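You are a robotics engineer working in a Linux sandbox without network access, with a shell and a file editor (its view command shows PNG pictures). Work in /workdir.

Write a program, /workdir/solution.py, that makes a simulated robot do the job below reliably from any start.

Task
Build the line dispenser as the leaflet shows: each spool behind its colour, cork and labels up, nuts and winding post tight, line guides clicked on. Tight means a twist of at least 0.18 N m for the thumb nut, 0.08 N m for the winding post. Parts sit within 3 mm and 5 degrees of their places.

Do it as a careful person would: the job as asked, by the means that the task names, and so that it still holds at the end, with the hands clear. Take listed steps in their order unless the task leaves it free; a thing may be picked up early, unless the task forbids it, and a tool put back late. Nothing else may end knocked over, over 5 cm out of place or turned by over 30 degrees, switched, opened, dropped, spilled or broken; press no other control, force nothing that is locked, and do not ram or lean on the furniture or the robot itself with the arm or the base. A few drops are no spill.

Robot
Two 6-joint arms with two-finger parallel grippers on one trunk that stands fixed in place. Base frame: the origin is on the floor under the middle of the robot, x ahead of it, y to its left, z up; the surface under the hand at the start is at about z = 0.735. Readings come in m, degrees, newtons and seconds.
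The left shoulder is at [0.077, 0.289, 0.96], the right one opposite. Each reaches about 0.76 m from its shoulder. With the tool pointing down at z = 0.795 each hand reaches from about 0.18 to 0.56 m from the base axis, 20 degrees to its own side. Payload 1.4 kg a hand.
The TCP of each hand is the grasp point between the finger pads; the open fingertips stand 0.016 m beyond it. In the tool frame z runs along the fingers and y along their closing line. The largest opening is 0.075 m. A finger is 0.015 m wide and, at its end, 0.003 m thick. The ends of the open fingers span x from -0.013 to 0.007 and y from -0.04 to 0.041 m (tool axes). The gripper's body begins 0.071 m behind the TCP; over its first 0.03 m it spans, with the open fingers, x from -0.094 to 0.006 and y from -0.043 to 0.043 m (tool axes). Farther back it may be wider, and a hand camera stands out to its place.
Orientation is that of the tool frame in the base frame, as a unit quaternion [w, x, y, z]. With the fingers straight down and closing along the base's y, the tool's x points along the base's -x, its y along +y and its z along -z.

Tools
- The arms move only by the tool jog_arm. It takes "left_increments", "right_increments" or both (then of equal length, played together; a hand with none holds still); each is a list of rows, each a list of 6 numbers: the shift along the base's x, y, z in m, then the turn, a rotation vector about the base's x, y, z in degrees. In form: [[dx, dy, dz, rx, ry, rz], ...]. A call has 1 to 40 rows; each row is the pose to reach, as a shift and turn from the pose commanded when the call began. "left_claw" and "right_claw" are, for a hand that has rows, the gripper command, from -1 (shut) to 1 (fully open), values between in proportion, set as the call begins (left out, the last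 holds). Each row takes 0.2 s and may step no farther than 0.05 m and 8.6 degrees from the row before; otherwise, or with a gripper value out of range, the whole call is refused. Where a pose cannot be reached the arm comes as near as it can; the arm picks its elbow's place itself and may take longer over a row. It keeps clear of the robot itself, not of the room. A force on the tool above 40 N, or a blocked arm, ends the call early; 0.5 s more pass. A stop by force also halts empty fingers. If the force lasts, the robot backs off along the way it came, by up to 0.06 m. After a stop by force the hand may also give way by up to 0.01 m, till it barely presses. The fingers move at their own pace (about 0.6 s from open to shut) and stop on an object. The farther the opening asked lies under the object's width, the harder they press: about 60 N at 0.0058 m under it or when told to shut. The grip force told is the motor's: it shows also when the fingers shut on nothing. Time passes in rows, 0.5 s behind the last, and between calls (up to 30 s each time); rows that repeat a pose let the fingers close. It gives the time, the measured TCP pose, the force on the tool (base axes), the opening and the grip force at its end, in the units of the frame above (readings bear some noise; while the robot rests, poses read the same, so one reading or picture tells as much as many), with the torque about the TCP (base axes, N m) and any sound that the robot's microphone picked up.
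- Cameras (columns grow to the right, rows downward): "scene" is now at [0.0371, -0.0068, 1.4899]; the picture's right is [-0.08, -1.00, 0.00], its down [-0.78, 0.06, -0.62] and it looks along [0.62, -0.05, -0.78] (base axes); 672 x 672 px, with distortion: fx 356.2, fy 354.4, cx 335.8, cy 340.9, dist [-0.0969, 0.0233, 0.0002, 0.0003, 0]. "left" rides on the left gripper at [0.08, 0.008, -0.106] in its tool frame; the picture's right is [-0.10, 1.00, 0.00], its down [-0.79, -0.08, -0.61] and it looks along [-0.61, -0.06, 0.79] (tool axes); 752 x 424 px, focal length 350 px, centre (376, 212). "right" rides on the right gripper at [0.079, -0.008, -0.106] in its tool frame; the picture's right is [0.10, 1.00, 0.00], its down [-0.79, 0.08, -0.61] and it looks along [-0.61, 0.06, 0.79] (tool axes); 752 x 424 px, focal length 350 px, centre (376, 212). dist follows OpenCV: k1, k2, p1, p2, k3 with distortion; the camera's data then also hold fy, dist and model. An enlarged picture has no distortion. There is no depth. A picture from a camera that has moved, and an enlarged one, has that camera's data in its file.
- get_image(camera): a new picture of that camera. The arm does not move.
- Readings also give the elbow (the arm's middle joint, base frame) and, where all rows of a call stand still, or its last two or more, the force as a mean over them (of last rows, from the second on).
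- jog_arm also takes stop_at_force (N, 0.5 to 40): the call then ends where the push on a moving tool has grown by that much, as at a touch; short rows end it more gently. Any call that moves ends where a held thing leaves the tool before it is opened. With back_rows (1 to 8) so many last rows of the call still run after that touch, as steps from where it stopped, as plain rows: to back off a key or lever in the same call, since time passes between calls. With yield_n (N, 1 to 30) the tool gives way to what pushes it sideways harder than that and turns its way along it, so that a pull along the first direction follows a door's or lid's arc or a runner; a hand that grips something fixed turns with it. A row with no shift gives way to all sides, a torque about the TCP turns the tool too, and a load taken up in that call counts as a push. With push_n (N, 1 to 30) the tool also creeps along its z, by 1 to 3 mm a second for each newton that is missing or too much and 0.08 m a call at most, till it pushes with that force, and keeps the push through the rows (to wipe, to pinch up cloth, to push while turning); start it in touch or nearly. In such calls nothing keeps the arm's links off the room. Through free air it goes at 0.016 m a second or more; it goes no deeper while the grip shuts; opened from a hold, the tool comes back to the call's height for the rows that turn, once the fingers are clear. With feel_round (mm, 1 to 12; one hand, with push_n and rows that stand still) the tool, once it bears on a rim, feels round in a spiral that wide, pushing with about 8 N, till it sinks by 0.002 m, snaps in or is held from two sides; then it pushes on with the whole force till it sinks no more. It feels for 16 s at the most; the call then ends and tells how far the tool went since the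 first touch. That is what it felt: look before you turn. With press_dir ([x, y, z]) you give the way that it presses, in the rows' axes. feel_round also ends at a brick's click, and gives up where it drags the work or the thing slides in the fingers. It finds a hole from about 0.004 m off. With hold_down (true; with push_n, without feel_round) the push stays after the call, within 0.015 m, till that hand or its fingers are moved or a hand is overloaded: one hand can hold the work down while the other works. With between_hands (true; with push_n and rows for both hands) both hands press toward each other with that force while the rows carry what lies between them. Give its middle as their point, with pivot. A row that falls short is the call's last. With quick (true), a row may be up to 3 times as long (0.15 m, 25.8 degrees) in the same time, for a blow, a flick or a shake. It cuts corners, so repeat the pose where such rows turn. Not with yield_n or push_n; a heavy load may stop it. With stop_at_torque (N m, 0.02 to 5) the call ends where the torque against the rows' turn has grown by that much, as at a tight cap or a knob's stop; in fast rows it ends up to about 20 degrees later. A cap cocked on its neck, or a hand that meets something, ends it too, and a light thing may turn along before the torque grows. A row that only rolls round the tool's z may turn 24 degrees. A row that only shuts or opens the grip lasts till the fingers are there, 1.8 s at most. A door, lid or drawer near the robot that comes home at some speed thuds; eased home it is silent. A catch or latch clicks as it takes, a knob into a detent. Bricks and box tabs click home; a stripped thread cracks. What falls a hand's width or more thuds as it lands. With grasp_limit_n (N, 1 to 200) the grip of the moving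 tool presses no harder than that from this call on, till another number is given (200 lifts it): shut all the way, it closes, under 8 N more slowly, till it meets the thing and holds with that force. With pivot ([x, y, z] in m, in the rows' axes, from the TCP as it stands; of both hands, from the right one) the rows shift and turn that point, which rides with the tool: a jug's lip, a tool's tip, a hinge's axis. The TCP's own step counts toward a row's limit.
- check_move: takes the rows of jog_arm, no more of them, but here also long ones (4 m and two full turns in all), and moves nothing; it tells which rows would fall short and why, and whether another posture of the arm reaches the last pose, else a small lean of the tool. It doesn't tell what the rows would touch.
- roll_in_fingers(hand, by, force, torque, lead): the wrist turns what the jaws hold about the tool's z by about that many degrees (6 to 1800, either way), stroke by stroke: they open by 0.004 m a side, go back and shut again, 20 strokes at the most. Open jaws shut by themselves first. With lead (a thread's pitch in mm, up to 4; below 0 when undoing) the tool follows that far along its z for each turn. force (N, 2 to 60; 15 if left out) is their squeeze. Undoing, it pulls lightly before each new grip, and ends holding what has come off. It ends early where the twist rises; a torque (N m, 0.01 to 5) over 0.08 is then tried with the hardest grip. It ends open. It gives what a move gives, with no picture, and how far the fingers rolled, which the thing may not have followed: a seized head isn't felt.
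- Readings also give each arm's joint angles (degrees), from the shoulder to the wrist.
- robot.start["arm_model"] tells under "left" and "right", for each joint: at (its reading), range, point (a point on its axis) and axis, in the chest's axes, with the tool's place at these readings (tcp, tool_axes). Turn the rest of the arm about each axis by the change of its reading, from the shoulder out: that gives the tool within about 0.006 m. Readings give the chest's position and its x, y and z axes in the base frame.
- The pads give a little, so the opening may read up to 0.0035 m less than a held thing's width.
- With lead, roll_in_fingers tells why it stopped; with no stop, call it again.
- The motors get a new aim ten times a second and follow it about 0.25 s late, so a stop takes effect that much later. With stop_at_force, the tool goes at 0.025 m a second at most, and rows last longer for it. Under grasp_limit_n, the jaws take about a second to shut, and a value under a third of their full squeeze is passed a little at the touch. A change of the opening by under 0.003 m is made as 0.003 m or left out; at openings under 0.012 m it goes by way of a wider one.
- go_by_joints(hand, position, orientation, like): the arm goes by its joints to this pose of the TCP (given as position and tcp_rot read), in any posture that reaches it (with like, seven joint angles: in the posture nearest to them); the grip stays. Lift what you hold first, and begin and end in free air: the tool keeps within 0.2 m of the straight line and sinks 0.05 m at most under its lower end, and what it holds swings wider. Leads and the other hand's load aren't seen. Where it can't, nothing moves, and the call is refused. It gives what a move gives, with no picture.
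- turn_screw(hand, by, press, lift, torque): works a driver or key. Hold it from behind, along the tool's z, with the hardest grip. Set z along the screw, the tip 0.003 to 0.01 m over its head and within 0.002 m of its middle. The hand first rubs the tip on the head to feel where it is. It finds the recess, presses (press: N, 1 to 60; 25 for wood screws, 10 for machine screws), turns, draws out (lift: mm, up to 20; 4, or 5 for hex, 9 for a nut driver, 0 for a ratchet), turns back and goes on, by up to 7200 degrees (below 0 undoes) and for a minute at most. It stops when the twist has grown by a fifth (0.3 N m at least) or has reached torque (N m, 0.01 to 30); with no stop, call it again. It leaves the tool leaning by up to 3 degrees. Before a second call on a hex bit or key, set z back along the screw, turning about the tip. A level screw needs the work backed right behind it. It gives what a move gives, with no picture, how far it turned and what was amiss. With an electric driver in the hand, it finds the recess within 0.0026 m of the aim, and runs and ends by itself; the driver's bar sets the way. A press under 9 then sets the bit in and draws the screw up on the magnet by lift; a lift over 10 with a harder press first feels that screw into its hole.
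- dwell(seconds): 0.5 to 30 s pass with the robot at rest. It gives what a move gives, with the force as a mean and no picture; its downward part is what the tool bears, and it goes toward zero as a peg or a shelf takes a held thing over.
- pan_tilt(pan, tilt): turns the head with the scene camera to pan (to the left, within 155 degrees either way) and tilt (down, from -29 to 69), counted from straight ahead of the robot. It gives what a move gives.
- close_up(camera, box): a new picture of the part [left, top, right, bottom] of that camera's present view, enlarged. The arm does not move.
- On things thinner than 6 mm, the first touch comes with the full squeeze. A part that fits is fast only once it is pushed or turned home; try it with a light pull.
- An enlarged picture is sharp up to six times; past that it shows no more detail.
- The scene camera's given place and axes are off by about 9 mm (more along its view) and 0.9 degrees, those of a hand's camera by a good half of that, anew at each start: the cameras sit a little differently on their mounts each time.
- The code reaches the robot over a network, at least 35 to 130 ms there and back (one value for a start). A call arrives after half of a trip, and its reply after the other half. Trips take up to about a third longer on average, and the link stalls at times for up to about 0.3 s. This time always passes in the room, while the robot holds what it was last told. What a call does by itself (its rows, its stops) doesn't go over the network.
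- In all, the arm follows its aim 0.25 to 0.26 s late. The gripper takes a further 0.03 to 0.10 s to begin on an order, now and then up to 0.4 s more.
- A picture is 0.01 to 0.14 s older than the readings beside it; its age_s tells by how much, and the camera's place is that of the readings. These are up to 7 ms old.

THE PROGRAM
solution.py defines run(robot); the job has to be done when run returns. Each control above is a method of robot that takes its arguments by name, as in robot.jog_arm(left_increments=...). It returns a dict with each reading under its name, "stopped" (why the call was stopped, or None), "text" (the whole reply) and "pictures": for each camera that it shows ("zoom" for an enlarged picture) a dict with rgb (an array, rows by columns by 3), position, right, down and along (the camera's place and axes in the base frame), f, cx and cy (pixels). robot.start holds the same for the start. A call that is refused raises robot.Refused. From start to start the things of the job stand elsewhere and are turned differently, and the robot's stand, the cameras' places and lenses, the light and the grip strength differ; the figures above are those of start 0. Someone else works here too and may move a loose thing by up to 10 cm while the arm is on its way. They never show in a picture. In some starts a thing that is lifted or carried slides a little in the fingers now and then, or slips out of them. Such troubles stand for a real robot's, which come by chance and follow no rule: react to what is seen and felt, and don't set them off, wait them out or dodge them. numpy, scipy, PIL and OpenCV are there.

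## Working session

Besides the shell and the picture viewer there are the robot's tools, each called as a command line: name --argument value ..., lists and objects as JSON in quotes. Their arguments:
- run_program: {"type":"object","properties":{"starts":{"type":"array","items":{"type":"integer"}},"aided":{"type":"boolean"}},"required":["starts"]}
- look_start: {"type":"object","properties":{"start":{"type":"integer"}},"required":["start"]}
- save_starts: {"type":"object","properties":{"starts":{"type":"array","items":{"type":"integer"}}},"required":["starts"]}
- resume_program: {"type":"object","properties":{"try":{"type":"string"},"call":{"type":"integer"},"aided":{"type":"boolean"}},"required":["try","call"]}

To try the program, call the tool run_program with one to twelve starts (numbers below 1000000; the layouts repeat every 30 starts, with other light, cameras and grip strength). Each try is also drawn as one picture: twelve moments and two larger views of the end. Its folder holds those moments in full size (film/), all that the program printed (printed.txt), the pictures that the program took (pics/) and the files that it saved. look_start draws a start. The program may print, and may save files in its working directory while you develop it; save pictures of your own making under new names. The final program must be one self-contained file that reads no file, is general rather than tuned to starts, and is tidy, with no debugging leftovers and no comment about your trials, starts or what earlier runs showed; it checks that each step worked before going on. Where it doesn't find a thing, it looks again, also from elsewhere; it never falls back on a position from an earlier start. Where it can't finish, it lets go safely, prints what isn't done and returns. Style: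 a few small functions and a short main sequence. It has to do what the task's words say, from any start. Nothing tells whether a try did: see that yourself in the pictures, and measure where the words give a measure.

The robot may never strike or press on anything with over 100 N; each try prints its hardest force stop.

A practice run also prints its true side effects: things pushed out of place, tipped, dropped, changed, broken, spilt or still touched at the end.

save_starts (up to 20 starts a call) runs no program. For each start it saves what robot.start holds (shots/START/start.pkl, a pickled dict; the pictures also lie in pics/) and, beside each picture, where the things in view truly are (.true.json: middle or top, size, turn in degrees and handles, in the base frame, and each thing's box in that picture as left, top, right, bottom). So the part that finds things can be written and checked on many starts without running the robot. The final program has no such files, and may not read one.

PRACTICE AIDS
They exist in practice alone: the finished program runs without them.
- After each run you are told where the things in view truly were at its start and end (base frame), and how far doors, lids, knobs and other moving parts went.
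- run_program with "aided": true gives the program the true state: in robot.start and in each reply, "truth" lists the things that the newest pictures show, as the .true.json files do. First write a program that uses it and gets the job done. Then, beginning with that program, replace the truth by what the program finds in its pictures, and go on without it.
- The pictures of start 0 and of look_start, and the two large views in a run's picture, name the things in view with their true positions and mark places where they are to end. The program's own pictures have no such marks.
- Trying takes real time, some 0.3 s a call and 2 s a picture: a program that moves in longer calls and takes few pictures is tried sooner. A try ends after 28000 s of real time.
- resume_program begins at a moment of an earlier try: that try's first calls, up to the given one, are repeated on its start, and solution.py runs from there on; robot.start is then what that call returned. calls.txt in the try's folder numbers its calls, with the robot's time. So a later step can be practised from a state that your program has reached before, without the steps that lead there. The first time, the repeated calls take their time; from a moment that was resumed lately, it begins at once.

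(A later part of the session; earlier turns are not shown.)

```bash
cd /workdir/src; cat m6_skills.py
```

```text
# ---------------------------------------------------------------- seeing with the hands

STANDING = .003, .003, .005, .02, .02, .1        # how far the rough pose of a loose part may be off
HEIGHTS = np.arange(-.006, .007, .003)           # how much higher than expected it is sought in an enlarged view


def fingertip(view, shade, hand, side, opening):
    """The pixel of one dark fingertip, or None where it does not stand out."""
    xs, ys = np.arange(.034, -.022, -.0002), side * (opening / 2 + np.arange(-.014, .024, .0002))
    pixels = view.pixels(apply(hand, grid(xs, ys, [.016]))).reshape(len(xs), -1, 2)
    dark = cv2.morphologyEx(np.uint8(sample(shade, pixels) < .66), cv2.MORPH_OPEN, np.ones((5, 5)))
    patches = cv2.connectedComponents(dark)[1]
    if not patches.any():
        return None
    finger = patches == np.bincount(patches[patches > 0]).argmax()
    end = finger.any(1).argmax()
    if not 0 < end < len(xs) - 20 or not 0 < finger[end + 4].sum() <= 28:
        return None
    return pixels[end, round(np.flatnonzero(finger[end + 4]).mean())]


def find_camera_error(arm):
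    """How the camera truly sits on the hand, from where it sees the fingertips at three openings."""
    shots, tips, pixels = [], [], []
    for opening in (.075, .05, .025):
        arm.play([arm.aim], opening)
        view = arm.look()
        grey = cv2.GaussianBlur(view.rgb.mean(-1), (0, 0), .7)
        shots.append((grey / np.median(grey[:140]), arm.width))
    behind = np.maximum(np.max([grey for grey, _ in shots], 0), .8)
    for grey, opening in shots:
        for side in (-1, 1):
            pixel = fingertip(view, grey / behind, arm.hand, side, opening)
            if pixel is not None:
                tips.append([.0065, side * (opening / 2 + .0015), .014])
                pixels.append(pixel)
    if len(tips) < 5:
        return None
    camera = inv(arm.hand) @ view.pose

    def error(x):
        return camera @ pose(x[:3] / 1e3, rot(x[3:])) @ inv(camera)

    def misses(x):
        return view.pixels(apply(arm.hand @ inv(error(x)), tips)) - pixels

    x = least_squares(lambda x: np.r_[misses(x).ravel() / .4, x / [5, 5, 7, .6, .8, .8]], np.zeros(6),
                      loss='soft_l1').x
    note('cal', arm.side, x, abs(misses(x)).max(1))  #D
    return error(x) @ arm.camera_error if np.sort(abs(misses(x)).max(1))[4] < 1 else None


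def find_base(arm, guess, span=0):
    """The base as the hand's camera sees it. With span, it is first sought that far round the guess."""
    view = arm.look()
    if span:
        guess = match_base(view, guess, span, range(-8, 9, 4))[1]
    T, support = fit(view, 'base', guess, [.02, .02, .003, arm.lean_doubt, arm.lean_doubt, .1], (24, 16, 8, 4, 3))
    keep(view, 'base', guess, T, support)  #D
    if support < 25 or T[2, 2] < .98:
        raise Miss('the base is not where it was')
    T = arm.level(T, BASE_TOP, lean=True)
    arm.lean_doubt = max(.004, arm.lean_doubt * min(1, 40 / support))
    note('base', support, T[:2, 3] * 1e3, heading(T[:3, 0]), 'lean', arm.lean[:2], 'sag', arm.sag * 1e3)  #D
    return T


def find_part(view, part, span, heights, doubt, turns=range(-18, 19, 6)):
    """The exact pose of a part that is within span of its pose, at about one of these heights over it."""
    matches = sorted((match_part(view, part.kind, raised(part.pose, height), span, turns) for height in heights),
                     key=lambda match: -match[0])
    reaches = [int(reach * (view.f / 350) ** .7) for reach in (4, 3, 2)]
    T, support = max((fit(view, part.kind, T, doubt, reaches) for _, T in matches[:3]),
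                     key=lambda fitted: match_part(view, part.kind, fitted[0], 0)[0])
    score = matches[0][0]  #D
    note(part.kind, 'score', score, support, 'moved', (T[:3, 3] - part.pose[:3, 3]) * 1e3, rvec(T[:3, :3] @ part.pose[:3, :3].T))  #D
    keep(view, part.kind, part.pose, T, support)  #D
    if matches[0][0] < .33 or support < 35:
        raise Miss(f'the {part.kind} is not where it was')
    return T


def find_standing(arm, part, T, span):
    """A loose part as the hand's camera sees it, sought within span of T."""
    view = arm.look(None if span else apply(inv(arm.hand) @ T, UP * KINDS[part.kind].height / 2))
    seen = find_part(view, part._replace(pose=T), span or .01, (0, -.008, .008) if span else HEIGHTS, STANDING)
    if span and likeness(view, part._replace(pose=seen), 1, lenient=part.kind != 'spool') < .4:
        raise Miss(f'the {part.kind} has the wrong colour')
    seen = arm.level(seen, T[2, 3])
    return pose(seen[:3, 3], T[:3, :3]) if part.kind in FALLS and not span else seen


def find_held(arm):
    """Measures the pose of the carried part in the tool frame anew, since it may have slid."""
    part = arm.load._replace(pose=arm.hand @ arm.held)
    if part.kind == 'guide':                # as dark as the fingers, it does not show between them
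        return
    view = arm.look(apply(arm.held, UP * KINDS[part.kind].height / 2))
    seen = find_part(view, part, .008, HEIGHTS, [.004, .004, .005, .06, .06, .02])
    if part.kind in ('disc', 'spool') and not shows_top(view, part.kind, seen):
        raise Miss(f'the {part.kind} is upside down')
    note('held', (inv(arm.hand) @ seen)[:3, 3] * 1e3, 'w', arm.width, truth(arm, part.kind, seen))  #D
    arm.held = inv(arm.hand) @ seen


def look_at(arm, T, height, short, turn=0):
    """Holds the open hand that high over T and that far short of it, with T in view ahead of the fingers.

    turn: by how much the camera is to look across the line from the shoulder, where T is near enough for that.
    """
    yaw = arm.azimuth(T) + turn * np.clip((.6 - arm.radius(T)) / .15, 0, 1)
    way = rot(UP * yaw)[:, 0]
    place = pose(T[:3, 3] + UP * height - way * short)
    outward = np.clip(arm.radius(place), .22, .42) - arm.radius(place)
    place = pose(rot(UP * arm.azimuth(place))[:, 0] * outward) @ place
    place[0, 3] = max(place[0, 3], TRUNK + .11)
    tilt = np.degrees(np.arctan2((T - place)[:3, 3] @ way + .08, height + .106)) - 29
    arm.travel(pose(place[:3, 3], facing(yaw, np.clip(tilt, -20, 35))), opening=.075)


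def examine(arm, scene, lead):
    """Looks from close by whether a part of this sort is at this place, and how it lies."""
    look_at(arm, lead.pose, .115, .02, np.random.uniform(-20, 20) * scene.whim)
    wide, close = arm.look(), arm.look(apply(inv(arm.hand) @ lead.pose, UP * .01))
    keep(wide, 'wide ' + lead.kind + ':' + lead.colour, lead.pose, lead.pose, 0)  #D
    keep(close, 'close ' + lead.kind + ':' + lead.colour, lead.pose, lead.pose, 0)  #D
    part = how_it_lies(wide, close, sort_of(lead), pose(lead.pose[:3, 3]))
    note('EXAMINED', part and part.kind, truth(arm, lead.kind, lead.pose))  #D
    mounted = [other for other in scene.fixtures() if sort_of(other) == sort_of(lead)]
    new = part and not among(part, mounted + scene.memory.examined) \
        and not any(covers(close, part, other) for other in mounted)
    if new:
        overhang = KINDS[part.kind].width / 4 if part.kind in ROUND else 0
        T = resting(scene.base, part.pose[:3, 3], heading(part.pose[:3, 0]), overhang)
        scene.memory.examined.append(part._replace(pose=T))
    if not new or not same(part, lead):
        scene.memory.false.append(lead)
    return np.zeros(3)


def search(arm, scene, home, place):
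    """Looks round a place with the hand's camera for a part that the survey does not show."""
    scene.memory.false.clear()
    look_at(arm, place, .2, .12)
    view, sort, count = arm.look(), sort_of(home), len(scene.parts)
    faint = scene.add(view, [sort])[1]
    leads = scene.parts[count:] + scene.patches(view, sort, view.classes(FIELD + .01 * UP)[LOOKS[sort][0]]) + faint
    for lead in leads[:5]:
        examine(arm, scene, lead)
        if sort in map(sort_of, scene.memory.examined):
            return np.zeros(3)
    scene.memory.false.clear()              # where a close look fails, the survey may be right after all
    scene.memory.trust(sort)
    raise Miss(f'no {home.kind} is to be seen')


def get_ready(arm, scene):
    """Learns how the camera sits and how the arm leans. Returns how far off the survey was."""
    for y in (.27, .2, .36):
        arm.go(pose([.27, y * np.sign(arm.shoulder[1]), .87], facing(0, -18)))
        error = find_camera_error(arm)
        if error is not None:
            arm.camera_error = error
            break
    look_at(arm, scene.base, .17, .1)
    with suppress(Miss):
        return find_base(arm, find_base(arm, scene.base, .06))[:3, 3] - scene.base[:3, 3]
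    return np.zeros(3)


# ---------------------------------------------------------------- handling

def hover(arm, goal, T, locate, within):
    """Settles the hand at goal(T), with T measured anew by locate until the two agree. Returns T."""
    for attempt in range(8):
        arm.settle(goal(T))
        try:
            T = locate(T, 0)
        except Miss:
            T = locate(T, .03)
        off = arm.hand[:3, 3] - goal(T)[:3, 3], rvec(arm.hand[:3, :3] @ goal(T)[:3, :3].T)
        note('  off', off[0] * 1e3, off[1])  #D
        if max(norm(off[0][:2]) / within, abs(off[0][2]) / .005, norm(off[1]) / 2) < 1 + attempt / 5:
            return T
    raise Miss('the hand does not come to rest in its place')


def first_sight(arm, hand, locate, opening):
    """Looks at a thing from well above the pose hand, and from farther back if need be."""
    T = hand
    for _ in range(2):
        T = pose(hand[:3, 3], arm.nearest(T)[:3, :3])
        T = T @ pose(UP * min(-.09, (CRUISE - T[2, 3]) / T[2, 2]))
    arm.travel(T, opening=opening)
    try:
        return locate()
    except Miss:
        arm.go(pose(rot(UP * arm.azimuth(T)) @ [-.03, .02, .02]) @ arm.hand)
        return locate()


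def seize(arm, part, grip, locate):
    """Closes the hand round a thing whose pose locate measures. Returns that pose."""
    kind = KINDS[part.kind]
    T = first_sight(arm, part.pose @ grip, lambda: locate(part.pose, .035), opening_for(part.kind))
    arm.travel(T @ grip, max(CRUISE - .025, (T @ grip)[2, 3] + kind.height - kind.hold + .02))
    T = hover(arm, lambda T: raised(T @ grip, kind.height - kind.hold + .015), T, locate, .0025)
    for attempt in range(4):
        off = (arm.hand - T @ grip)[:3, 3]
        note('  creep', off * 1e3)  #D
        if attempt > 1 and off[2] > .006:
            raise Miss(f'something is in the way beside the {part.kind}')
        if abs(off[2]) > .0015 or norm(off) > .003:
            arm.creep(T @ grip)
    arm.shut(kind.squeeze)
    note('shut', arm.width, (inv(T @ grip) @ arm.hand)[:3, 3] * 1e3)  #D
    if not .5 * kind.width < arm.width < kind.width + .003:
        raise Miss(f'the {part.kind} is not between the fingers')
    if part.kind == 'guide' and abs(arm.width - girth(part.kind, grip)) > .0025:
        raise Miss('the guide stands crosswise')
    return T


def pick_up(arm, part, grip):
    """Lifts a loose part. Returns how far it stood from where it was expected."""
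    T = seize(arm, part, grip, lambda T, span: find_standing(arm, part, T, span))
    arm.load, arm.held = part._replace(pose=T), inv(arm.hand) @ T
    if part.kind not in ROUND:              # the pads turn it square
        arm.held = pose(arm.held[:3, 3], inv(grip)[:3, :3])
    arm.held[1, 3] = 0
    arm.glide(UP * .03)
    return T[:3, 3] - part.pose[:3, 3]


def carry(arm, scene, T):
    """Brings the carried part to T, no higher than it takes to pass over what stands on the way."""
    shape = np.vstack([gripper(arm.width), apply(arm.held, hull(arm.load.kind))])
    things = [part for part in scene.fixtures() + scene.parts if norm((part.pose - arm.load.pose)[:2, 3]) > .03]
    way = [arm.corrected(P) for P in [arm.reading] + arm.route(arm.reading, arm.joints(T @ inv(arm.held)), .03)]
    way = [pose([max(0, TRUNK - apply(P, shape)[:, 0].min()), 0, 0]) @ P for P in way]
    lifts = maximum_filter1d([headroom(apply(P, shape), things) for P in way], 3)
    lifts[[0, -1]] = np.maximum(lifts[[0, -1]], 0)
    arm.go(*(raised(P, lift) for P, lift in zip(way, lifts)))


def put_down(arm, scene, T):
    """Stands the carried part on the table at T, feeling for the table."""
    kind = arm.load.kind
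    carry(arm, scene, raised(T, .025))
    arm.settle(raised(T @ inv(arm.held), .018))
    for _ in range(9):
        before = arm.hand[2, 3]
        arm.shift(-.006 * UP, .002)
        if before - arm.hand[2, 3] < .002:
            break
    note('down', (arm.hand @ arm.held)[:3, 3] * 1e3, truth(arm, kind, arm.hand @ arm.held, True))  #D
    arm.let_go(.02, KINDS[kind].height + .02)


def shift_part(arm, scene, part, grip, target):
    off = pick_up(arm, part, grip)
    put_down(arm, scene, pose(off) @ target)
    return off


def turn_up(arm, scene, part, grip, target):
    """Turns a fallen part upright; one that was overturned, only as far as onto its rim."""
    off, kind = shift_part(arm, scene, part, grip, target), fallen(sort_of(part)[0], 90)
    if FALLS[part.kind].tip > 110:
        foot = pose(off) @ target @ lie(part.kind)
        middle = apply(foot, UP * FALLS[kind].middle)
        scene.memory.examined.append(Part(kind, part.colour, resting(scene.base, middle, heading(foot[:3, 2]))))
    scene.memory.suspect.append(part)
    return off


def push_on(arm, base, spiral):
    """Lowers the lined-up part onto its pin, feeling for the hole if need be. Returns whether it went on."""
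    def height():
        return (inv(base) @ arm.hand @ arm.held)[2, 3]

    def in_line():
        return norm((arm.hand - start)[:2, 3]) < .006

    def press(force, farther=0):
        arm.press(raised(start, arm.hand[2, 3] - start[2, 3] - farther), force)
        note('  press', force, 'h', height() * 1e3, 'xy', (arm.hand - start)[:2, 3] * 1e3)  #D

    def goes_home(hardest):
        if height() > kind.pin - .004 and not arm.snapped:
            return False
        if clicks:
            for force in range(8, hardest + 1, 4):
                if not arm.snapped and in_line():
                    press(force)
            return arm.snapped
        for _ in range(3):
            if height() > kind.rest + .002 and in_line():
                press(1, height() - kind.rest)
        return height() < kind.rest + .02 and in_line()

    start, kind, clicks = arm.hand, KINDS[arm.load.kind], arm.load.kind == 'guide'
    t0 = arm.reply['time']  #D
    arm.shift(UP * (kind.pin - .004 - height()), .003)
    press(3)
    if goes_home(16):
        return True
    if not in_line():
        return False
    arm.feel_in(18 if clicks else 4, spiral)
    note('  felt h', height() * 1e3, (arm.hand - start)[:3, 3] * 1e3, round(arm.reply['time'] - t0), arm.snapped, arm.reply[arm.side + '_wrist_force'])  #D
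    start = arm.hand
    return goes_home(24)


def mount(arm, scene, part, grip, home):
    """Takes a loose part, puts it on its pin and sees that it sits there."""
    kind = KINDS[part.kind]
    off = pick_up(arm, part, grip)
    over_pin = raised(home.pose, kind.pin - kind.seat + .006)
    carry(arm, scene, raised(scene.base @ over_pin, .015))
    base = find_base(arm, scene.base, .035)
    find_held(arm)
    for spiral, along in ((4, .0007), (5, .002), (7, -.004)):
        if part.kind == 'guide':            # its place along the pads cannot be seen, so several are tried
            arm.held[0, 3] += along
        base = hover(arm, lambda T: T @ over_pin @ inv(arm.held), base, lambda T, span: find_base(arm, T, span), .001)
        note('lined', truth(arm, part.kind, arm.hand @ arm.held, False, inv(base) @ arm.hand @ arm.held))  #D
        if push_on(arm, base, spiral):
            break
        arm.glide(UP * max(.01, (base @ over_pin - arm.hand @ arm.held)[2, 3] + .01))
        arm.aim_anew()
        with suppress(Miss):
            find_held(arm)
    else:
        raise Miss(f'the {part.kind} does not go onto its pin')
    arm.let_go(.009, CRUISE - arm.hand[2, 3])
    confirm(arm, scene, home, base)
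    return off


def confirm(arm, scene, home, base):
    """Counts a part as mounted if it is seen in its place."""
    rest = KINDS[home.kind].rest
    if abs(height_on_pin(arm, home, base, rest) - rest) > .004:
        raise Miss(f'the {home.kind} does not sit in its place')
    scene.memory.mounted.append(home)


def inspect(arm, scene, home):
    """After a mounting that went wrong: looks whether the part is on its pin all the same."""
    T = scene.base @ home.pose
    arm.travel(upright(T[:3, 3], arm.azimuth(T)) @ grip_on(home.kind), CRUISE + .02)
    base = find_base(arm, scene.base, .035)
    with suppress(Miss):
        confirm(arm, scene, home, base)
    return base[:3, 3] - scene.base[:3, 3]


def height_on_pin(arm, home, base, expected):
    """How high over the base a part is seen on its pin. If it doesn't show, the hand looks from elsewhere."""
    T, start = raised(home.pose, expected - home.pose[2, 3]), arm.hand
    for aside in ((0, 0, 0), (-.03, 0, .02), (0, .03, .02), (0, -.03, .02)):
        arm.go(pose(rot(UP * arm.azimuth(start)) @ aside) @ start, opening=.075)
        try:
            base = find_base(arm, base, .015)
            view = arm.look(apply(inv(arm.hand) @ base @ T, UP * KINDS[home.kind].height / 2))
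            seen = find_part(view, home._replace(pose=base @ T), .001, np.arange(-.008, .012, .001),
                             [.0005, .0005, .004, .02, .02, .05], turns=(0,))
        except Miss:
            continue
        note('sits', (inv(base) @ seen - home.pose)[:3, 3] * 1e3, truth(arm, home.kind, base @ T, False, inv(base) @ seen))  #D
        return (inv(base) @ seen)[2, 3]
    raise Miss(f'the {home.kind} is not on its pin')


def tighten(arm, scene, home):
    """Screws a nut or the post down, stroke by stroke, until two strokes running meet its seat."""
    kind, base, stops = KINDS[home.kind], scene.base, 0
    azimuth = arm.azimuth(base @ home.pose)

    def over(base, yaw, height=0):
        return upright(apply(base, home.pose[:3, 3]) + UP * (height + .001), azimuth + yaw) @ grip_on(home.kind)

    arm.travel(over(base, 0), CRUISE + .02, opening=.063)
    base = find_base(arm, base, .035)
    off = base[:3, 3] - scene.base[:3, 3]
    arm.go(over(base, 100, .04))
    for stroke in range(24):
        for attempt in range(4):
            arm.settle(over(base, 100))
            if attempt == 0 and stroke % 4 == 0:
                base = find_base(arm, base, .015)
            if norm((arm.hand - over(base, 100))[:3, 3]) < .003:
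                break
        arm.shut(kind.squeeze)
        if arm.width < .5 * kind.width:
            raise Miss(f'the {home.kind} is not between the fingers')
        q6 = arm.q[5]  #D
        stops = stops + 1 if arm.roll(200, 10, sink=.002, stop_at_torque=TIGHT[home.kind]) else 0
        note('stroke', stroke, attempt, 'w', arm.width, 'rolled', arm.q[5] - q6, 'stops', stops, (arm.hand - over(base, 100))[:3, 3] * 1e3)  #D
        arm.let_go(.062 - arm.width, .015 if stops < 2 else CRUISE + .02 - arm.hand[2, 3])
        if stops == 2:
            break
        arm.roll(wrap(heading(-arm.aim[:3, 0]) - azimuth) - 100, 22)
    arm.go(over(base, 0, .06))
    if stops < 2 or height_on_pin(arm, home, base, kind.seat) > kind.seat + .0045:
        raise Miss(f'the {home.kind} is not tight')
    return off


def haul(arm, scene, handle, grip, way):
    """Draws the base over the table by one of its spindles."""
    at = inv(scene.base) @ handle.pose
    T = seize(arm, handle, grip, lambda T, span: find_base(arm, T @ inv(at), span) @ at)
    start, length = arm.reading, norm(way)
    for _ in range(int(length / .01) + 12):
        done, strain = (arm.reading - start)[:3, 3] @ unit(way), inverse(arm.shoulder, arm.aim) - arm.q
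        note('  haul', done * 1e3, (arm.reading - start)[:3, 3] * 1e3, inverse(arm.shoulder, arm.aim) - arm.q, arm.width)  #D
        if done > length + .006 or abs(strain).max() > 25:
            break
        ahead = pose(unit(way) * (done + .02)) @ start
        ahead[:3, :3] = rot(UP * (arm.azimuth(ahead) - arm.azimuth(start))) @ start[:3, :3]
        arm.play(arm.route(arm.aim, inverse(arm.shoulder, ahead) + strain, .02))
    arm.let_go(.02, .06)
    return T[:3, 3] - handle.pose[:3, 3]


def rake(arm, scene, part, tilt, roll, pull):
    """Draws a part along with the tip of the shut fingers on its top."""
    def tip_on(T):
        hands = [rake_on(arm, part._replace(pose=T), min(FLATTEST, tilt + more), roll) for more in range(9)]
        return next((hand for hand in hands if arm.slack(hand) > 8), hands[-1])

    def locate(T, span):
        return find_standing(arm, part, T, span)

    arm.travel(pose(unit(pull) * .03) @ tip_on(part.pose), opening=.004)
    T = hover(arm, lambda T: raised(tip_on(T), .02), locate(part.pose, .035), locate, .004)
    arm.glide((tip_on(T) - arm.hand)[:3, 3] - .002 * UP)
    arm.glide(-.002 * UP, -5 * UP)
    start = arm.hand
    while (arm.hand - start)[:3, 3] @ unit(pull) < norm(pull) and start[2, 3] - arm.hand[2, 3] < .005:
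        before = arm.hand
        arm.glide(unit(pull) * .02, unit(pull) * 2.5 - 5 * UP)
        note('  rake', (arm.hand - start)[:3, 3] * 1e3, arm.q[2], arm.sag, np.degrees(np.arccos(-arm.hand[2, 2])), truth(arm, part.kind, arm.hand, True))  #D
        if norm((arm.hand - before)[:3, 3]) < .004:
            break
    arm.glide(UP * .06)
    return T[:3, 3] - part.pose[:3, 3]


def back_out(arm, scene):
    """After a miss: takes back what is still carried, and gets the open hand clear."""
    with suppress(Miss):
        if arm.load and arm.width > .4 * KINDS[arm.load.kind].width:
            arm.glide(UP * .01)
            arm.aim_anew()
            put_down(arm, scene, arm.load.pose)
    arm.let_go(.02, max(.01, CRUISE - arm.hand[2, 3]))
```

```bash
cd /workdir/src; cat m7_main.py; cat m0_head.py; cat mk.py
```

```text
# ---------------------------------------------------------------- the job

class Job:
    """The two arms, what they have found out, and what is known about the head camera's error."""

    def __init__(self, robot):
        self.robot, self.memory, self.offset = robot, Memory(), np.zeros(3)
        self.arms = [Arm(robot, side, shoulder) for side, shoulder in zip(('left', 'right'), SHOULDERS)]
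        self.arms[0].other, self.arms[1].other = self.arms[::-1]
        self.unready, self.right_edge = list(self.arms), 0
        robot.pan_tilt(pan=0, tilt=58)

    def park(self):
        """Swings both arms out of the view; the right one stays over the table, clear of what is beside it."""
        swing = np.degrees(np.arcsin(np.clip((-self.right_edge - .32) / .27, 0, .87)))
        for arm, azimuth, radius in zip(self.arms, (60, -swing), (.26, .22)):
            T = pose(arm.shoulder + rot(UP * azimuth) @ [radius, 0, -.01], facing(azimuth))
            if norm((arm.aim - arm.corrected(T, -1))[:3]) > .05:
                try:
                    arm.travel(T, CRUISE + .02, opening=.075)
                except Miss:                # the other arm may be in its way
                    arm.other.go(raised(arm.other.hand, .1))
                    arm.aim_anew()
                    raise

    def survey(self, whim):
        """The scene as the head camera shows it with the arms out of the way."""
        self.park()
        wanted = [sort_of(home) for home in homes()[len(self.memory.mounted):]]
        scene = Scene(panorama(self.robot, pose(self.offset)), wanted, self.memory, whim)
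        self.right_edge = min(self.right_edge, scene.right_edge)
        note('SCENE', self.right_edge, scene.base[:2, 3] * 1e3, heading(scene.base[:3, 0]), len(scene.parts), 'of', len(wanted), 'offset', self.offset * 1e3, clock(self.robot))  #D
        return scene

    def make(self, move, scene):
        """Makes a move and learns from it how far off the survey was."""
        note('MOVE', move.skill.__name__, move.details[0].side, *describe(move))  #D
        arm, *details = move.details
        moved = details[:1] if move.skill in (mount, shift_part, turn_up, rake) else []
        for part in moved:
            self.memory.forget(part)
        arm.sag = np.clip(arm.sag, -.008, .008)         # more than this holds only for a stretched arm
        try:
            arm.aim_anew()
            self.offset += move.skill(arm, scene, *details) / 2
        except Miss:
            self.memory.suspect += moved
            back_out(arm, scene)
            raise

    def next_move(self, scene, home, unsure, misses):
        """What to do next for this home. unsure: the last mounting went wrong, so the part may be on or not."""
        def by_nearest_arm(T, skill, *details):
            return Move(0, skill, (min(self.arms, key=lambda arm: arm.radius(T)), *details), [], None)

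        if self.unready:
            return Move(0, get_ready, [self.unready.pop(0)], [], None)
        if unsure:
            return by_nearest_arm(scene.base @ home.pose, inspect, home)
        if home.kind in TIGHT and self.is_on(home):
            return plan_hauling(self.arms, scene) or by_nearest_arm(scene.base @ home.pose, tighten, home)
        for lead in scene.leads:
            return by_nearest_arm(lead.pose, examine, lead)
        if sort_of(home) not in map(sort_of, scene.parts):
            places = [scene.base] + [pose([x, y, TABLE]) for x in (.33, .58) for y in (.3, -.3, 0)]
            return by_nearest_arm(places[misses % 7], search, home, places[misses % 7])
        return plan(self.arms, scene, home)

    def is_on(self, home):
        return any(part[:2] == home[:2] for part in self.memory.mounted)

    def finish(self, home):
        """Works until this part is mounted and, if it is to be, tight. Returns what stood in the way."""
        misses, unsure = [], False
        for _ in range(90):
            try:
                mark(self)  #D
                scene = self.survey(min(3, len(misses) / 2))
                move = self.next_move(scene, home, unsure, len(misses))
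                unsure = move.skill is mount
                self.make(move, scene)
                unsure = False
                if move.skill is tighten or home.kind not in TIGHT and self.is_on(home):
                    return None
            except (Miss, self.robot.Refused) as miss:
                note('MISS', miss)  #D
                misses.append(miss)
                if len(misses) == 20:
                    break
                if len(misses) % 3 == 0:
                    self.memory.reconsider()
        return misses[-1] if misses else 'it takes too many moves'


def run(robot):
    job, steps = Job(robot), homes()
    for done, home in enumerate(steps):
        trouble = job.finish(home)
        if trouble:
            print(f'Stopped: {trouble}. Not done:', ', '.join(f'{p.colour} {p.kind}'.strip() for p in steps[done:]))
            break
    else:
        print('The line dispenser is built.')
    with suppress(Miss, robot.Refused):
        job.park()
"""Builds the line dispenser with two soft arms.

The head camera surveys the table before every step. The base is first drawn to where
the hands can stand upright over its pins, and parts that lie too far are fetched nearer.
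Each part is then guided onto its pin by the hand's own camera, in the leaflet's order.
Lengths are in m, angles in degrees; a pose is a 4 x 4 matrix in the base frame.
"""
from collections import Counter, namedtuple
from contextlib import suppress
from functools import cached_property, lru_cache
from itertools import product

import cv2
import numpy as np
from numpy.linalg import inv, norm
from scipy.ndimage import distance_transform_edt, maximum_filter1d
from scipy.optimize import least_squares
from scipy.spatial import KDTree
from scipy.spatial.transform import Rotation

UP = np.array([0., 0., 1.])
TABLE, BASE_TOP = .735, .747                # heights of the table and of the top of the base
CRUISE = .85                                # height of the empty hand's TCP on its ways
TRUNK = .17                                 # x in front of which the hands have to stay

# The base in its own frame: origin in the middle of its top, labels toward -y.
BASE_HALF = np.array([.14, .065])
SLOTS = dict(blue=-.092, yellow=-.012, brown=.068)
LABEL_HALF, LABEL_Y = .028, (-.0497, -.03685)
SPINDLE_Y, PEG_Y, STUD = .028, -.0241, (.1204, -.036)

# width, height: size. hold: how far over its foot the fingertips end. squeeze: grip in N.
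# Heights over the base: of the top of its pin, of its foot when put on (rest) and when home (seat).
Kind = namedtuple('Kind', 'width height hold squeeze pin rest seat', defaults=(0, 0, 0))
KINDS = dict(disc=Kind(.038, .010, .0025, 25, .056, 0, 0),
             spool=Kind(.053, .028, .010, 40, .056, .010, .010),
             nut=Kind(.028, .016, .005, 30, .056, .045, .038),
             guide=Kind(.018, .033, .010, 60, .0095, 0, 0),
             post=Kind(.020, .062, .034, 40, .011, .004, 0),
             spindle=Kind(.008, .056, .014, 60))
# Profiles of the parts in mm: radius and height, from the foot to the top.
PROFILES = dict(disc=[(5.3, 0), (19, 0), (19, 10), (5.3, 10)],
                spool=[(5.3, 0), (26.6, 0), (26.6, 2), (23.5, 2), (23.5, 26), (26.6, 26), (26.6, 28), (5.3, 28)],
                nut=[(5.2, 0), (7.8, 0), (7.8, 5.4), (14, 5.4), (14, 16), (5.2, 16)],
                post=[(10, 0), (10, 23), (6.8, 26), (5.5, 61)],
                guide=[(8, 0), (8, 22), (4, 32)])
# A way to lie fallen: the kind of part, how far it is tipped over and turned about its own axis,
# the point of that axis where it is gripped, as counted from its foot, and the height of this point.
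Fall = namedtuple('Fall', 'kind tip twist middle level')
FALLS = {}
FACED = 'disc', 'spool', 'nut'                      # flat parts, which can lie on either face
ROUND = {*FACED, 'post', 'spindle'}
TIGHT = dict(nut=.22, post=.12)                     # twists in N m at which turning stops
Part = namedtuple('Part', 'kind colour pose')       # the pose is that of its foot


class Miss(Exception):
    """A step did not work out; the table has to be looked at again."""


# ---------------------------------------------------------------- geometry

def rot(v):
    return cv2.Rodrigues(np.radians(np.asarray(v, float)))[0]


def rvec(R):
    return Rotation.from_matrix(R).as_rotvec(degrees=True)


def unit(v):
    return v / norm(v, axis=-1, keepdims=True)


def wrap(angle, full=360):
    return (angle + full / 2) % full - full / 2


def heading(v):
    return np.degrees(np.arctan2(v[..., 1], v[..., 0]))


def pose(p, R=np.eye(3)):
    T = np.eye(4)
    T[:3, :3], T[:3, 3] = R, p
    return T


def upright(p, yaw=0):
    return pose(p, rot(UP * yaw))


def raised(T, height):
    return pose(UP * height) @ T


def apply(T, points):
    return np.asarray(points) @ T[:3, :3].T + T[:3, 3]


def facing(yaw, tilt=0):
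    """Tool axes with the fingers down, their tips tilted toward the direction yaw."""
    return rot(UP * yaw) @ rot([0, 180 - tilt, 0])


def fallen(kind, tip, twist=0):
    """The name of a way in which a part may lie, which serves as a kind of its own."""
    return f'{kind} tipped by {tip} degrees' + (' on its back' if twist else '') if tip else kind


def enter_falls():
    """Enters every way in which a part may lie into FALLS and KINDS."""
    for kind, middle in dict(disc=.005, spool=.022, nut=.0107, guide=.014, post=.034).items():
        radii, heights = np.transpose(PROFILES[kind]) / 1e3
        for tip in [*range(20, 170, 10), 180] if kind in FACED else range(20, 120, 10):
            grip = KINDS[kind].height - middle if kind == 'spool' and tip > 110 else middle     # by the upper flange
            across, along = radii * np.sin(np.radians(tip)), (heights - grip) * np.cos(np.radians(tip))
            level = np.max(across - along)
            for twist in (0, 90) if kind == 'guide' else (0,):
                name = fallen(kind, tip, twist)
                FALLS[name] = Fall(kind, tip, twist, grip, level)
                KINDS[name] = KINDS[kind]._replace(height=level + np.max(across + along), hold=max(.0025, level - .008))
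    ROUND.update(fallen(kind, 180) for kind in FACED)


enter_falls()


def lie(kind):
    """The pose of a part's foot, in a frame on the table whose x points the way that it has fallen."""
    if kind not in FALLS:
        return np.eye(4)
    fall = FALLS[kind]
    return pose(UP * fall.level, rot([0, fall.tip, 0])) @ upright(-UP * fall.middle, fall.twist)


def sort_of(part):
    """What a part or a home is, whichever way it lies; only spools go by colour."""
    kind = FALLS[part.kind].kind if part.kind in FALLS else part.kind
    return kind, part.colour if kind == 'spool' else ''


def grid(xs, ys, zs=(0,)):
    return np.stack(np.meshgrid(xs, ys, zs, indexing='ij'), -1).reshape(-1, 3)

"""mk.py final | dev [RUN CALL [STEPS]] [x=experiment.py]"""
import sys,re,pickle,glob,py_compile
src=''.join(open(f).read() for f in sorted(glob.glob('/workdir/src/m[0-9]_*.py')))
args=[a for a in sys.argv[2:] if '=' not in a]
if sys.argv[1]=='final': src=''.join(l for l in src.splitlines(True) if not l.rstrip().endswith('#D'))
else:
    src+=open('/workdir/src/dbg.py').read()
    if args:
        run=sorted(glob.glob(f'/workdir/runs/{args[0]}*'))[0]
        src+=f"STATE={pickle.load(open(run+'/log.pkl','rb'))['marks'][int(args[1])]!r}\nCALL0={int(args[1])}\n"
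        if len(args)>2: src+=f'STEPS={args[2]}\n'
    for a in sys.argv[2:]:
        if a.startswith('x='): src+=open(a[2:]).read()
open('/workdir/solution.py','w').write(src); py_compile.compile('/workdir/solution.py',doraise=True); print(len(src.splitlines()),'lines')
```

```bash
cd /workdir/src; cat m1_kin.py m2_arm.py
```

```text
# ---------------------------------------------------------------- the arm

SHOULDERS = np.array([[.06, .3, .96], [.06, -.3, .96]])       # left, right
# Each joint: its axis, and its place in the frame of the joint before it.
JOINT_AXES = np.eye(3)[[2, 1, 1, 1, 0, 2]]
JOINT_PLACES = np.array([[0, 0, 0], [.02, 0, 0], [0, 0, .264], [-.06, 0, .245], [0, 0, .074], [0, 0, 0]])
TCP = np.array([.044, 0, .1663])
LOWEST = np.array([-110, -80, 33, -84, -80, -112])
HIGHEST = np.array([110, 112, 168, 78, 80, 112])
STIFFNESS = np.radians([80, 80, 80, 10, 10, 10])        # N m per degree
FRICTION = np.array([.33, 1.35, .8, .6, .68, .55])      # degrees by which a joint trails its aim
RUN_UP = np.array([1.5, 4.5, 3.5, 2.8, 2.2, 2.2])       # degrees that take up this slack for certain


def forward(shoulder, q):
    """Pose of the TCP and its Jacobian at the joint angles q."""
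    p, R, places, axes = shoulder, np.eye(3), [], []
    for axis, place, angle in zip(JOINT_AXES, JOINT_PLACES, q):
        p, R = p + R @ place, R @ rot(axis * angle)
        places.append(p)
        axes.append(R @ axis)
    p = p + R @ TCP
    return pose(p, R), np.vstack([np.cross(axes, p - places).T, np.transpose(axes)])


def inverse(shoulder, T):
    """Joint angles for a pose of the TCP; the elbow is nearly straight where it is too far."""
    wrist = apply(T, -TCP) - shoulder
    turn = heading(wrist)
    R = rot(-UP * turn) @ T[:3, :3]
    pitch = np.arctan2(R[0, 2], R[2, 2]) % (2 * np.pi)
    x, z = np.array([norm(wrist[:2]) - JOINT_PLACES[1, 0], wrist[2]]) \
        - JOINT_PLACES[4, 2] * np.array([np.sin(pitch), np.cos(pitch)])
    upper, fore = norm(JOINT_PLACES[2:4], axis=1)
    bend = np.arccos(np.clip((x * x + z * z - upper ** 2 - fore ** 2) / (2 * upper * fore), -1, .96))
    lift = np.arctan2(x, z) - np.arctan2(fore * np.sin(bend), upper + fore * np.cos(bend))
    bend -= np.arctan2(JOINT_PLACES[3, 0], JOINT_PLACES[3, 2])
    return np.r_[turn, np.degrees([lift, bend, pitch - lift - bend, -np.arcsin(R[1, 2]),
                                   np.arctan2(R[1, 0], R[1, 1])])]


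class Arm:
    """One arm, with what its camera has shown about the errors of its readings.

    reading: the TCP as the motors tell it. aim: as commanded. hand: as it is believed to be.
    load: the part that it carries, with the pose that this had on the table. held: its pose in the tool frame.
    """

    def __init__(self, robot, side, shoulder):
        self.robot, self.side, self.shoulder = robot, side, shoulder
        self.lean, self.lean_doubt, self.sag, self.camera_error = np.zeros(3), .1, 0., np.eye(4)
        self.lag, self.astray, self.load, self.held = FRICTION.copy(), False, None, None
        self.read(robot.start)
        self.camera = View(robot.start['pictures'][side], inv(self.reading))      # in the tool frame
        self.aim_anew()

    def read(self, reply):
        self.reply = reply
        w, x, y, z = reply[self.side + '_tcp_rot']
        self.reading = pose(reply[self.side + '_position'], Rotation.from_quat([x, y, z, w]).as_matrix())
        self.q = inverse(self.shoulder, self.reading)
        self.width, self.text = reply[self.side + '_width'], reply['text']
        self.snapped = 'snap' in str(reply.get('heard'))

    def azimuth(self, T):
        return heading(T[:3, 3] - self.shoulder)

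    def radius(self, T):
        return norm(T[:2, 3] - self.shoulder[:2])

    def corrected(self, T, sign=1):
        """The true pose for a reading; with sign -1, the reading for a true pose."""
        pivot = T @ pose([-TCP[0], 0, 0])
        R = rot(sign * rot(UP * self.azimuth(pivot)) @ self.lean) @ T[:3, :3]
        return pose(pivot[:3, 3] + sign * self.sag * UP + TCP[0] * R[:, 0], R)

    @property
    def hand(self):
        return self.corrected(self.reading)

    def level(self, T, height, lean=False):
        """Learns from a thing seen at T that truly stands level at this height; returns its pose."""
        held, before = inv(self.hand) @ T, (self.lean, self.sag)
        if lean:
            self.lean = self.lean + rot(-UP * self.azimuth(self.hand)) @ np.degrees(np.cross(T[:3, 2], UP))
        self.sag += height - (self.hand @ held)[2, 3]
        if abs(self.sag) > .035 or norm(self.lean) > 10:
            self.lean, self.sag = before
            raise Miss('the picture does not agree with the readings')
        T = self.hand @ held
        return upright(T[:3, 3], heading(T[:3, 0]))

    def joints(self, T):
        return inverse(self.shoulder, self.corrected(T, -1))

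    def slack(self, T):
        """How far the joint that is nearest to the end of its range stays from it, with the hand at T."""
        q = self.joints(T)
        return min(np.min(q - LOWEST), np.min(HIGHEST - q))

    def nearest(self, T):
        """The pose T, with the fingers tilted outward as far as it takes to reach it."""
        for tilt in range(0, 45, 3):
            tilted = pose(T[:3, 3], rot(rot(UP * self.azimuth(T)) @ [0, -tilt, 0]) @ T[:3, :3])
            if self.slack(tilted) > 0:
                return tilted
        return T

    def look(self, closely_at=None):
        """A view through the hand's camera, or an enlarged one round a point in the tool frame."""
        if closely_at is None:
            picture = self.robot.get_image(camera=self.side)['pictures'][self.side]
        else:
            middle = np.clip(self.camera.pixels(closely_at), 100, np.array(self.camera.rgb.shape[1::-1]) - 100)
            box = np.int32(np.r_[middle - 100, middle + 100]).tolist()
            picture = self.robot.close_up(camera=self.side, box=box)['pictures']['zoom']
        return View(picture, self.hand @ self.camera_error @ inv(self.reading), self.camera.blue)

    def play(self, poses, opening=None, **options):
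        """Runs through these aims. Returns whether that ended early as was meant: at a twist, a click or by feel."""
        if opening is not None:
            options[self.side + '_claw'] = float(np.clip(opening / .0375 - 1, -1, 1))
        for first in range(0, len(poses), 40):
            rows = poses[first:first + 40]
            options[self.side + '_increments'] = [
                np.r_[T[:3, 3] - self.aim[:3, 3], rvec(T[:3, :3] @ self.aim[:3, :3].T)].tolist() for T in rows]
            self.read(self.robot.jog_arm(**options))
            self.aim = rows[-1]
            if self.reply['stopped'] or 'out of reach' in self.text or 'feel_round' in options:
                self.aim, self.astray = self.reading, True
                if 'left the tool' in self.text:
                    self.load = None
                    raise Miss('it has slipped out of the fingers')
                if 'torque grew' in self.text or 'feel_round' in options or self.snapped:
                    return True
                raise Miss(self.reply['stopped'] or 'a pose is out of reach')
        return False

    def aim_anew(self):
        """Makes the present pose the commanded one, which is known only roughly after a stop of either arm."""
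        present = [list(self.reply[self.side + key]) for key in ('_position', '_tcp_rot', '_joint angles')]
        self.aim, self.astray = self.reading, False
        self.read(self.robot.go_by_joints(hand=self.side, **dict(zip(('position', 'orientation', 'like'), present))))

    def route(self, start, q, step=.035):
        """Aims that lead from the pose start to the joint angles q, evenly in height."""
        q0, end = inverse(self.shoulder, start), forward(self.shoulder, q)[0]
        slip = start[:3, 3] - forward(self.shoulder, q0)[0][:3, 3]

        def at(t):
            T = pose(slip * (1 - t)) @ forward(self.shoulder, q0 + (q - q0) * t)[0]
            return raised(T, start[2, 3] * (1 - t) + end[2, 3] * t - T[2, 3])

        probes = [at(t) for t in np.linspace(0, 1, 7)]
        moves = [inv(a) @ b for a, b in zip(probes, probes[1:])]
        rows = int(6 * max(max(norm(T[:3, 3]) / step, norm(rvec(T[:3, :3])) / 7.5) for T in moves)) + 1
        return [at(t) for t in np.arange(1, rows + 1) / rows]

    def go(self, *goals, opening=None):
        """Takes the hand through these poses, or as near to them as it can reach."""
        poses = [self.aim]
        for T in goals:
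            poses += self.route(poses[-1], np.clip(self.joints(self.nearest(T)), LOWEST - 3, HIGHEST + 2))
        self.play(poses[1:] + poses[-1:], opening)

    def travel(self, T, height=CRUISE, opening=None):
        """Goes up, and then over to the place above T."""
        self.go(*(raised(P, max(0, height - P[2, 3])) for P in (self.hand, T)), opening=opening)

    def shift(self, d, step=.008):
        rows = int(norm(d) / step) + 1
        self.play([pose(d * min(1, k / rows)) @ self.aim for k in range(1, rows + 2)])

    def downward(self, T):
        """Joint angles at T, and the way that each joint turns as the hand comes down there."""
        q = self.joints(T)
        way = np.where(q >= self.joints(raised(T, .01)), 1, -1)
        way[[0, 4, 5]] = 1
        return q, way

    def settle(self, T):
        """Comes to T exactly: every joint arrives from a known side and is aimed past it by its lag."""
        q, way = self.downward(T)
        aim = q + way * self.lag
        run_up = [forward(self.shoulder, aim - way * RUN_UP * t)[0] for t in (1, .72, .5, .34, .22, .12, .05, 0, 0)]
        self.play(self.route(self.aim, aim - way * RUN_UP, .025) + run_up)
        self.lag += (np.clip(way * (aim - self.q), -FRICTION, 3 * FRICTION) - self.lag) / 2

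    def creep(self, T):
        """Goes the short way to T, with every joint that has to turn aimed past its place by its lag."""
        q = self.joints(T)
        poses = self.route(self.aim, q + np.tanh((q - self.q) / .2) * self.lag, .008)
        self.play(poses + poses[-1:])

    def flex(self, q, force):
        """By how much the joints have to be aimed farther for the hand to push with this force."""
        return force @ forward(self.shoulder, q)[1][:3] / STIFFNESS

    def press(self, T, force):
        """Pushes straight down at T."""
        q, way = self.downward(T)
        poses = self.route(self.aim, q + way * self.lag + self.flex(q, -UP * force), .005)
        self.play(poses + poses[-1:])

    def glide(self, d, push=np.zeros(3), step=.01):
        """Moves straight by d from where the hand truly is, allowing for friction and for a push."""
        aims = []
        for t in np.linspace(0, 1, int(norm(d) / step) + 2):
            q = inverse(self.shoulder, pose(d * t) @ self.reading)
            rates = np.linalg.solve(forward(self.shoulder, q)[1], np.r_[unit(d), 0, 0, 0])
            aims.append(q + np.tanh(2 * rates) * FRICTION + self.flex(q, push))
        self.play(self.route(self.aim, aims[0], .015) + [forward(self.shoulder, q)[0] for q in aims[1:]])

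    def roll(self, angle, pace, sink=0, **options):
        """Turns the hand about the line of its fingers, clockwise as seen from above."""
        rows = int(abs(angle) / pace) + 1
        return self.play([raised(self.aim, -sink * min(1, 3 * t)) @ upright(0, angle * t)
                          for t in np.arange(1, rows + 1) / rows], **options)

    def shut(self, force):
        self.play([self.aim], 0, grasp_limit_n=force)

    def feel_in(self, force, spiral):
        """Presses down, feeling round for the hole in a spiral of so many mm."""
        self.play([self.aim], push_n=force, feel_round=spiral, press_dir=[0, 0, -1])
        if not self.reply['stopped']:       # its time has run out, and it still presses
            self.aim_anew()

    def let_go(self, spare, rise):
        """Takes all strain off what is held, opens by so much and rises."""
        self.load = None
        self.play(self.route(self.aim, self.q, .015))
        self.play([self.aim], self.width + spare)
        start = self.hand
        straight = next((h for h in (.035, .02) if self.slack(raised(start, h)) > -2), .01)
        self.glide(UP * min(rise, straight), step=.015)
        if rise > straight + .005:
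            self.go(raised(start, rise))
        if self.astray:
            self.aim_anew()
```

```bash
cd /workdir; cat dev/seg.sh; cat dev/sm.sh; grep -n "rake" runs/05*/printed.txt | head -120; ls runs | tail -20
```

```text
#!/bin/bash
# seg.sh RUN START MARK
awk -v m="$3" '$0 ~ "^---- mark "m"$"{f=1;print;next} /^---- mark/{if(f) exit} f' /workdir/runs/$1_start$2/notes.txt | cut -c1-150
#!/bin/bash
# sm.sh RUN : one line per start
for d in /workdir/runs/$1*; do echo "== $(basename $d): $(grep -E '^END' $d/notes.txt) | $(tail -1 $d/printed.txt | cut -c1-110)"
python - $d <<'P'
import sys,re
out=[];mark=0
for l in open(sys.argv[1]+'/notes.txt'):
    w=l.split()
    if l.startswith('----'): mark=w[-1]
    if l.startswith('MOVE') and w[1]!='get_ready': out.append(w[2][0]+dict(mount='',shift_part='>',haul='H',rake='R',tighten='T',inspect='?',examine='e',search='s',turn_up='U')[w[1]]+(w[3][0].upper() if w[1]=='mount' else w[3][0]))
    if l.startswith('MISS'): out.append(f'<@{mark} {l[5:60].strip()}>')
    if l.startswith('REFUSED'): out.append('{'+l[:120].strip()+'}')
    if '!!' in l and 'snap' not in l: out.append('{'+l[5:70].strip()+'}')
print(' '.join(out))
P
done
048_start439
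048_start440
048_start441
049_start442
049_start443
049_start444
049_start445
049_start446
049_start447
049_start448
049_start449
049_start450
049_start451
049_start452
050_start429
050_start432
050_start445
050_start447
050_start449
050_start452
```

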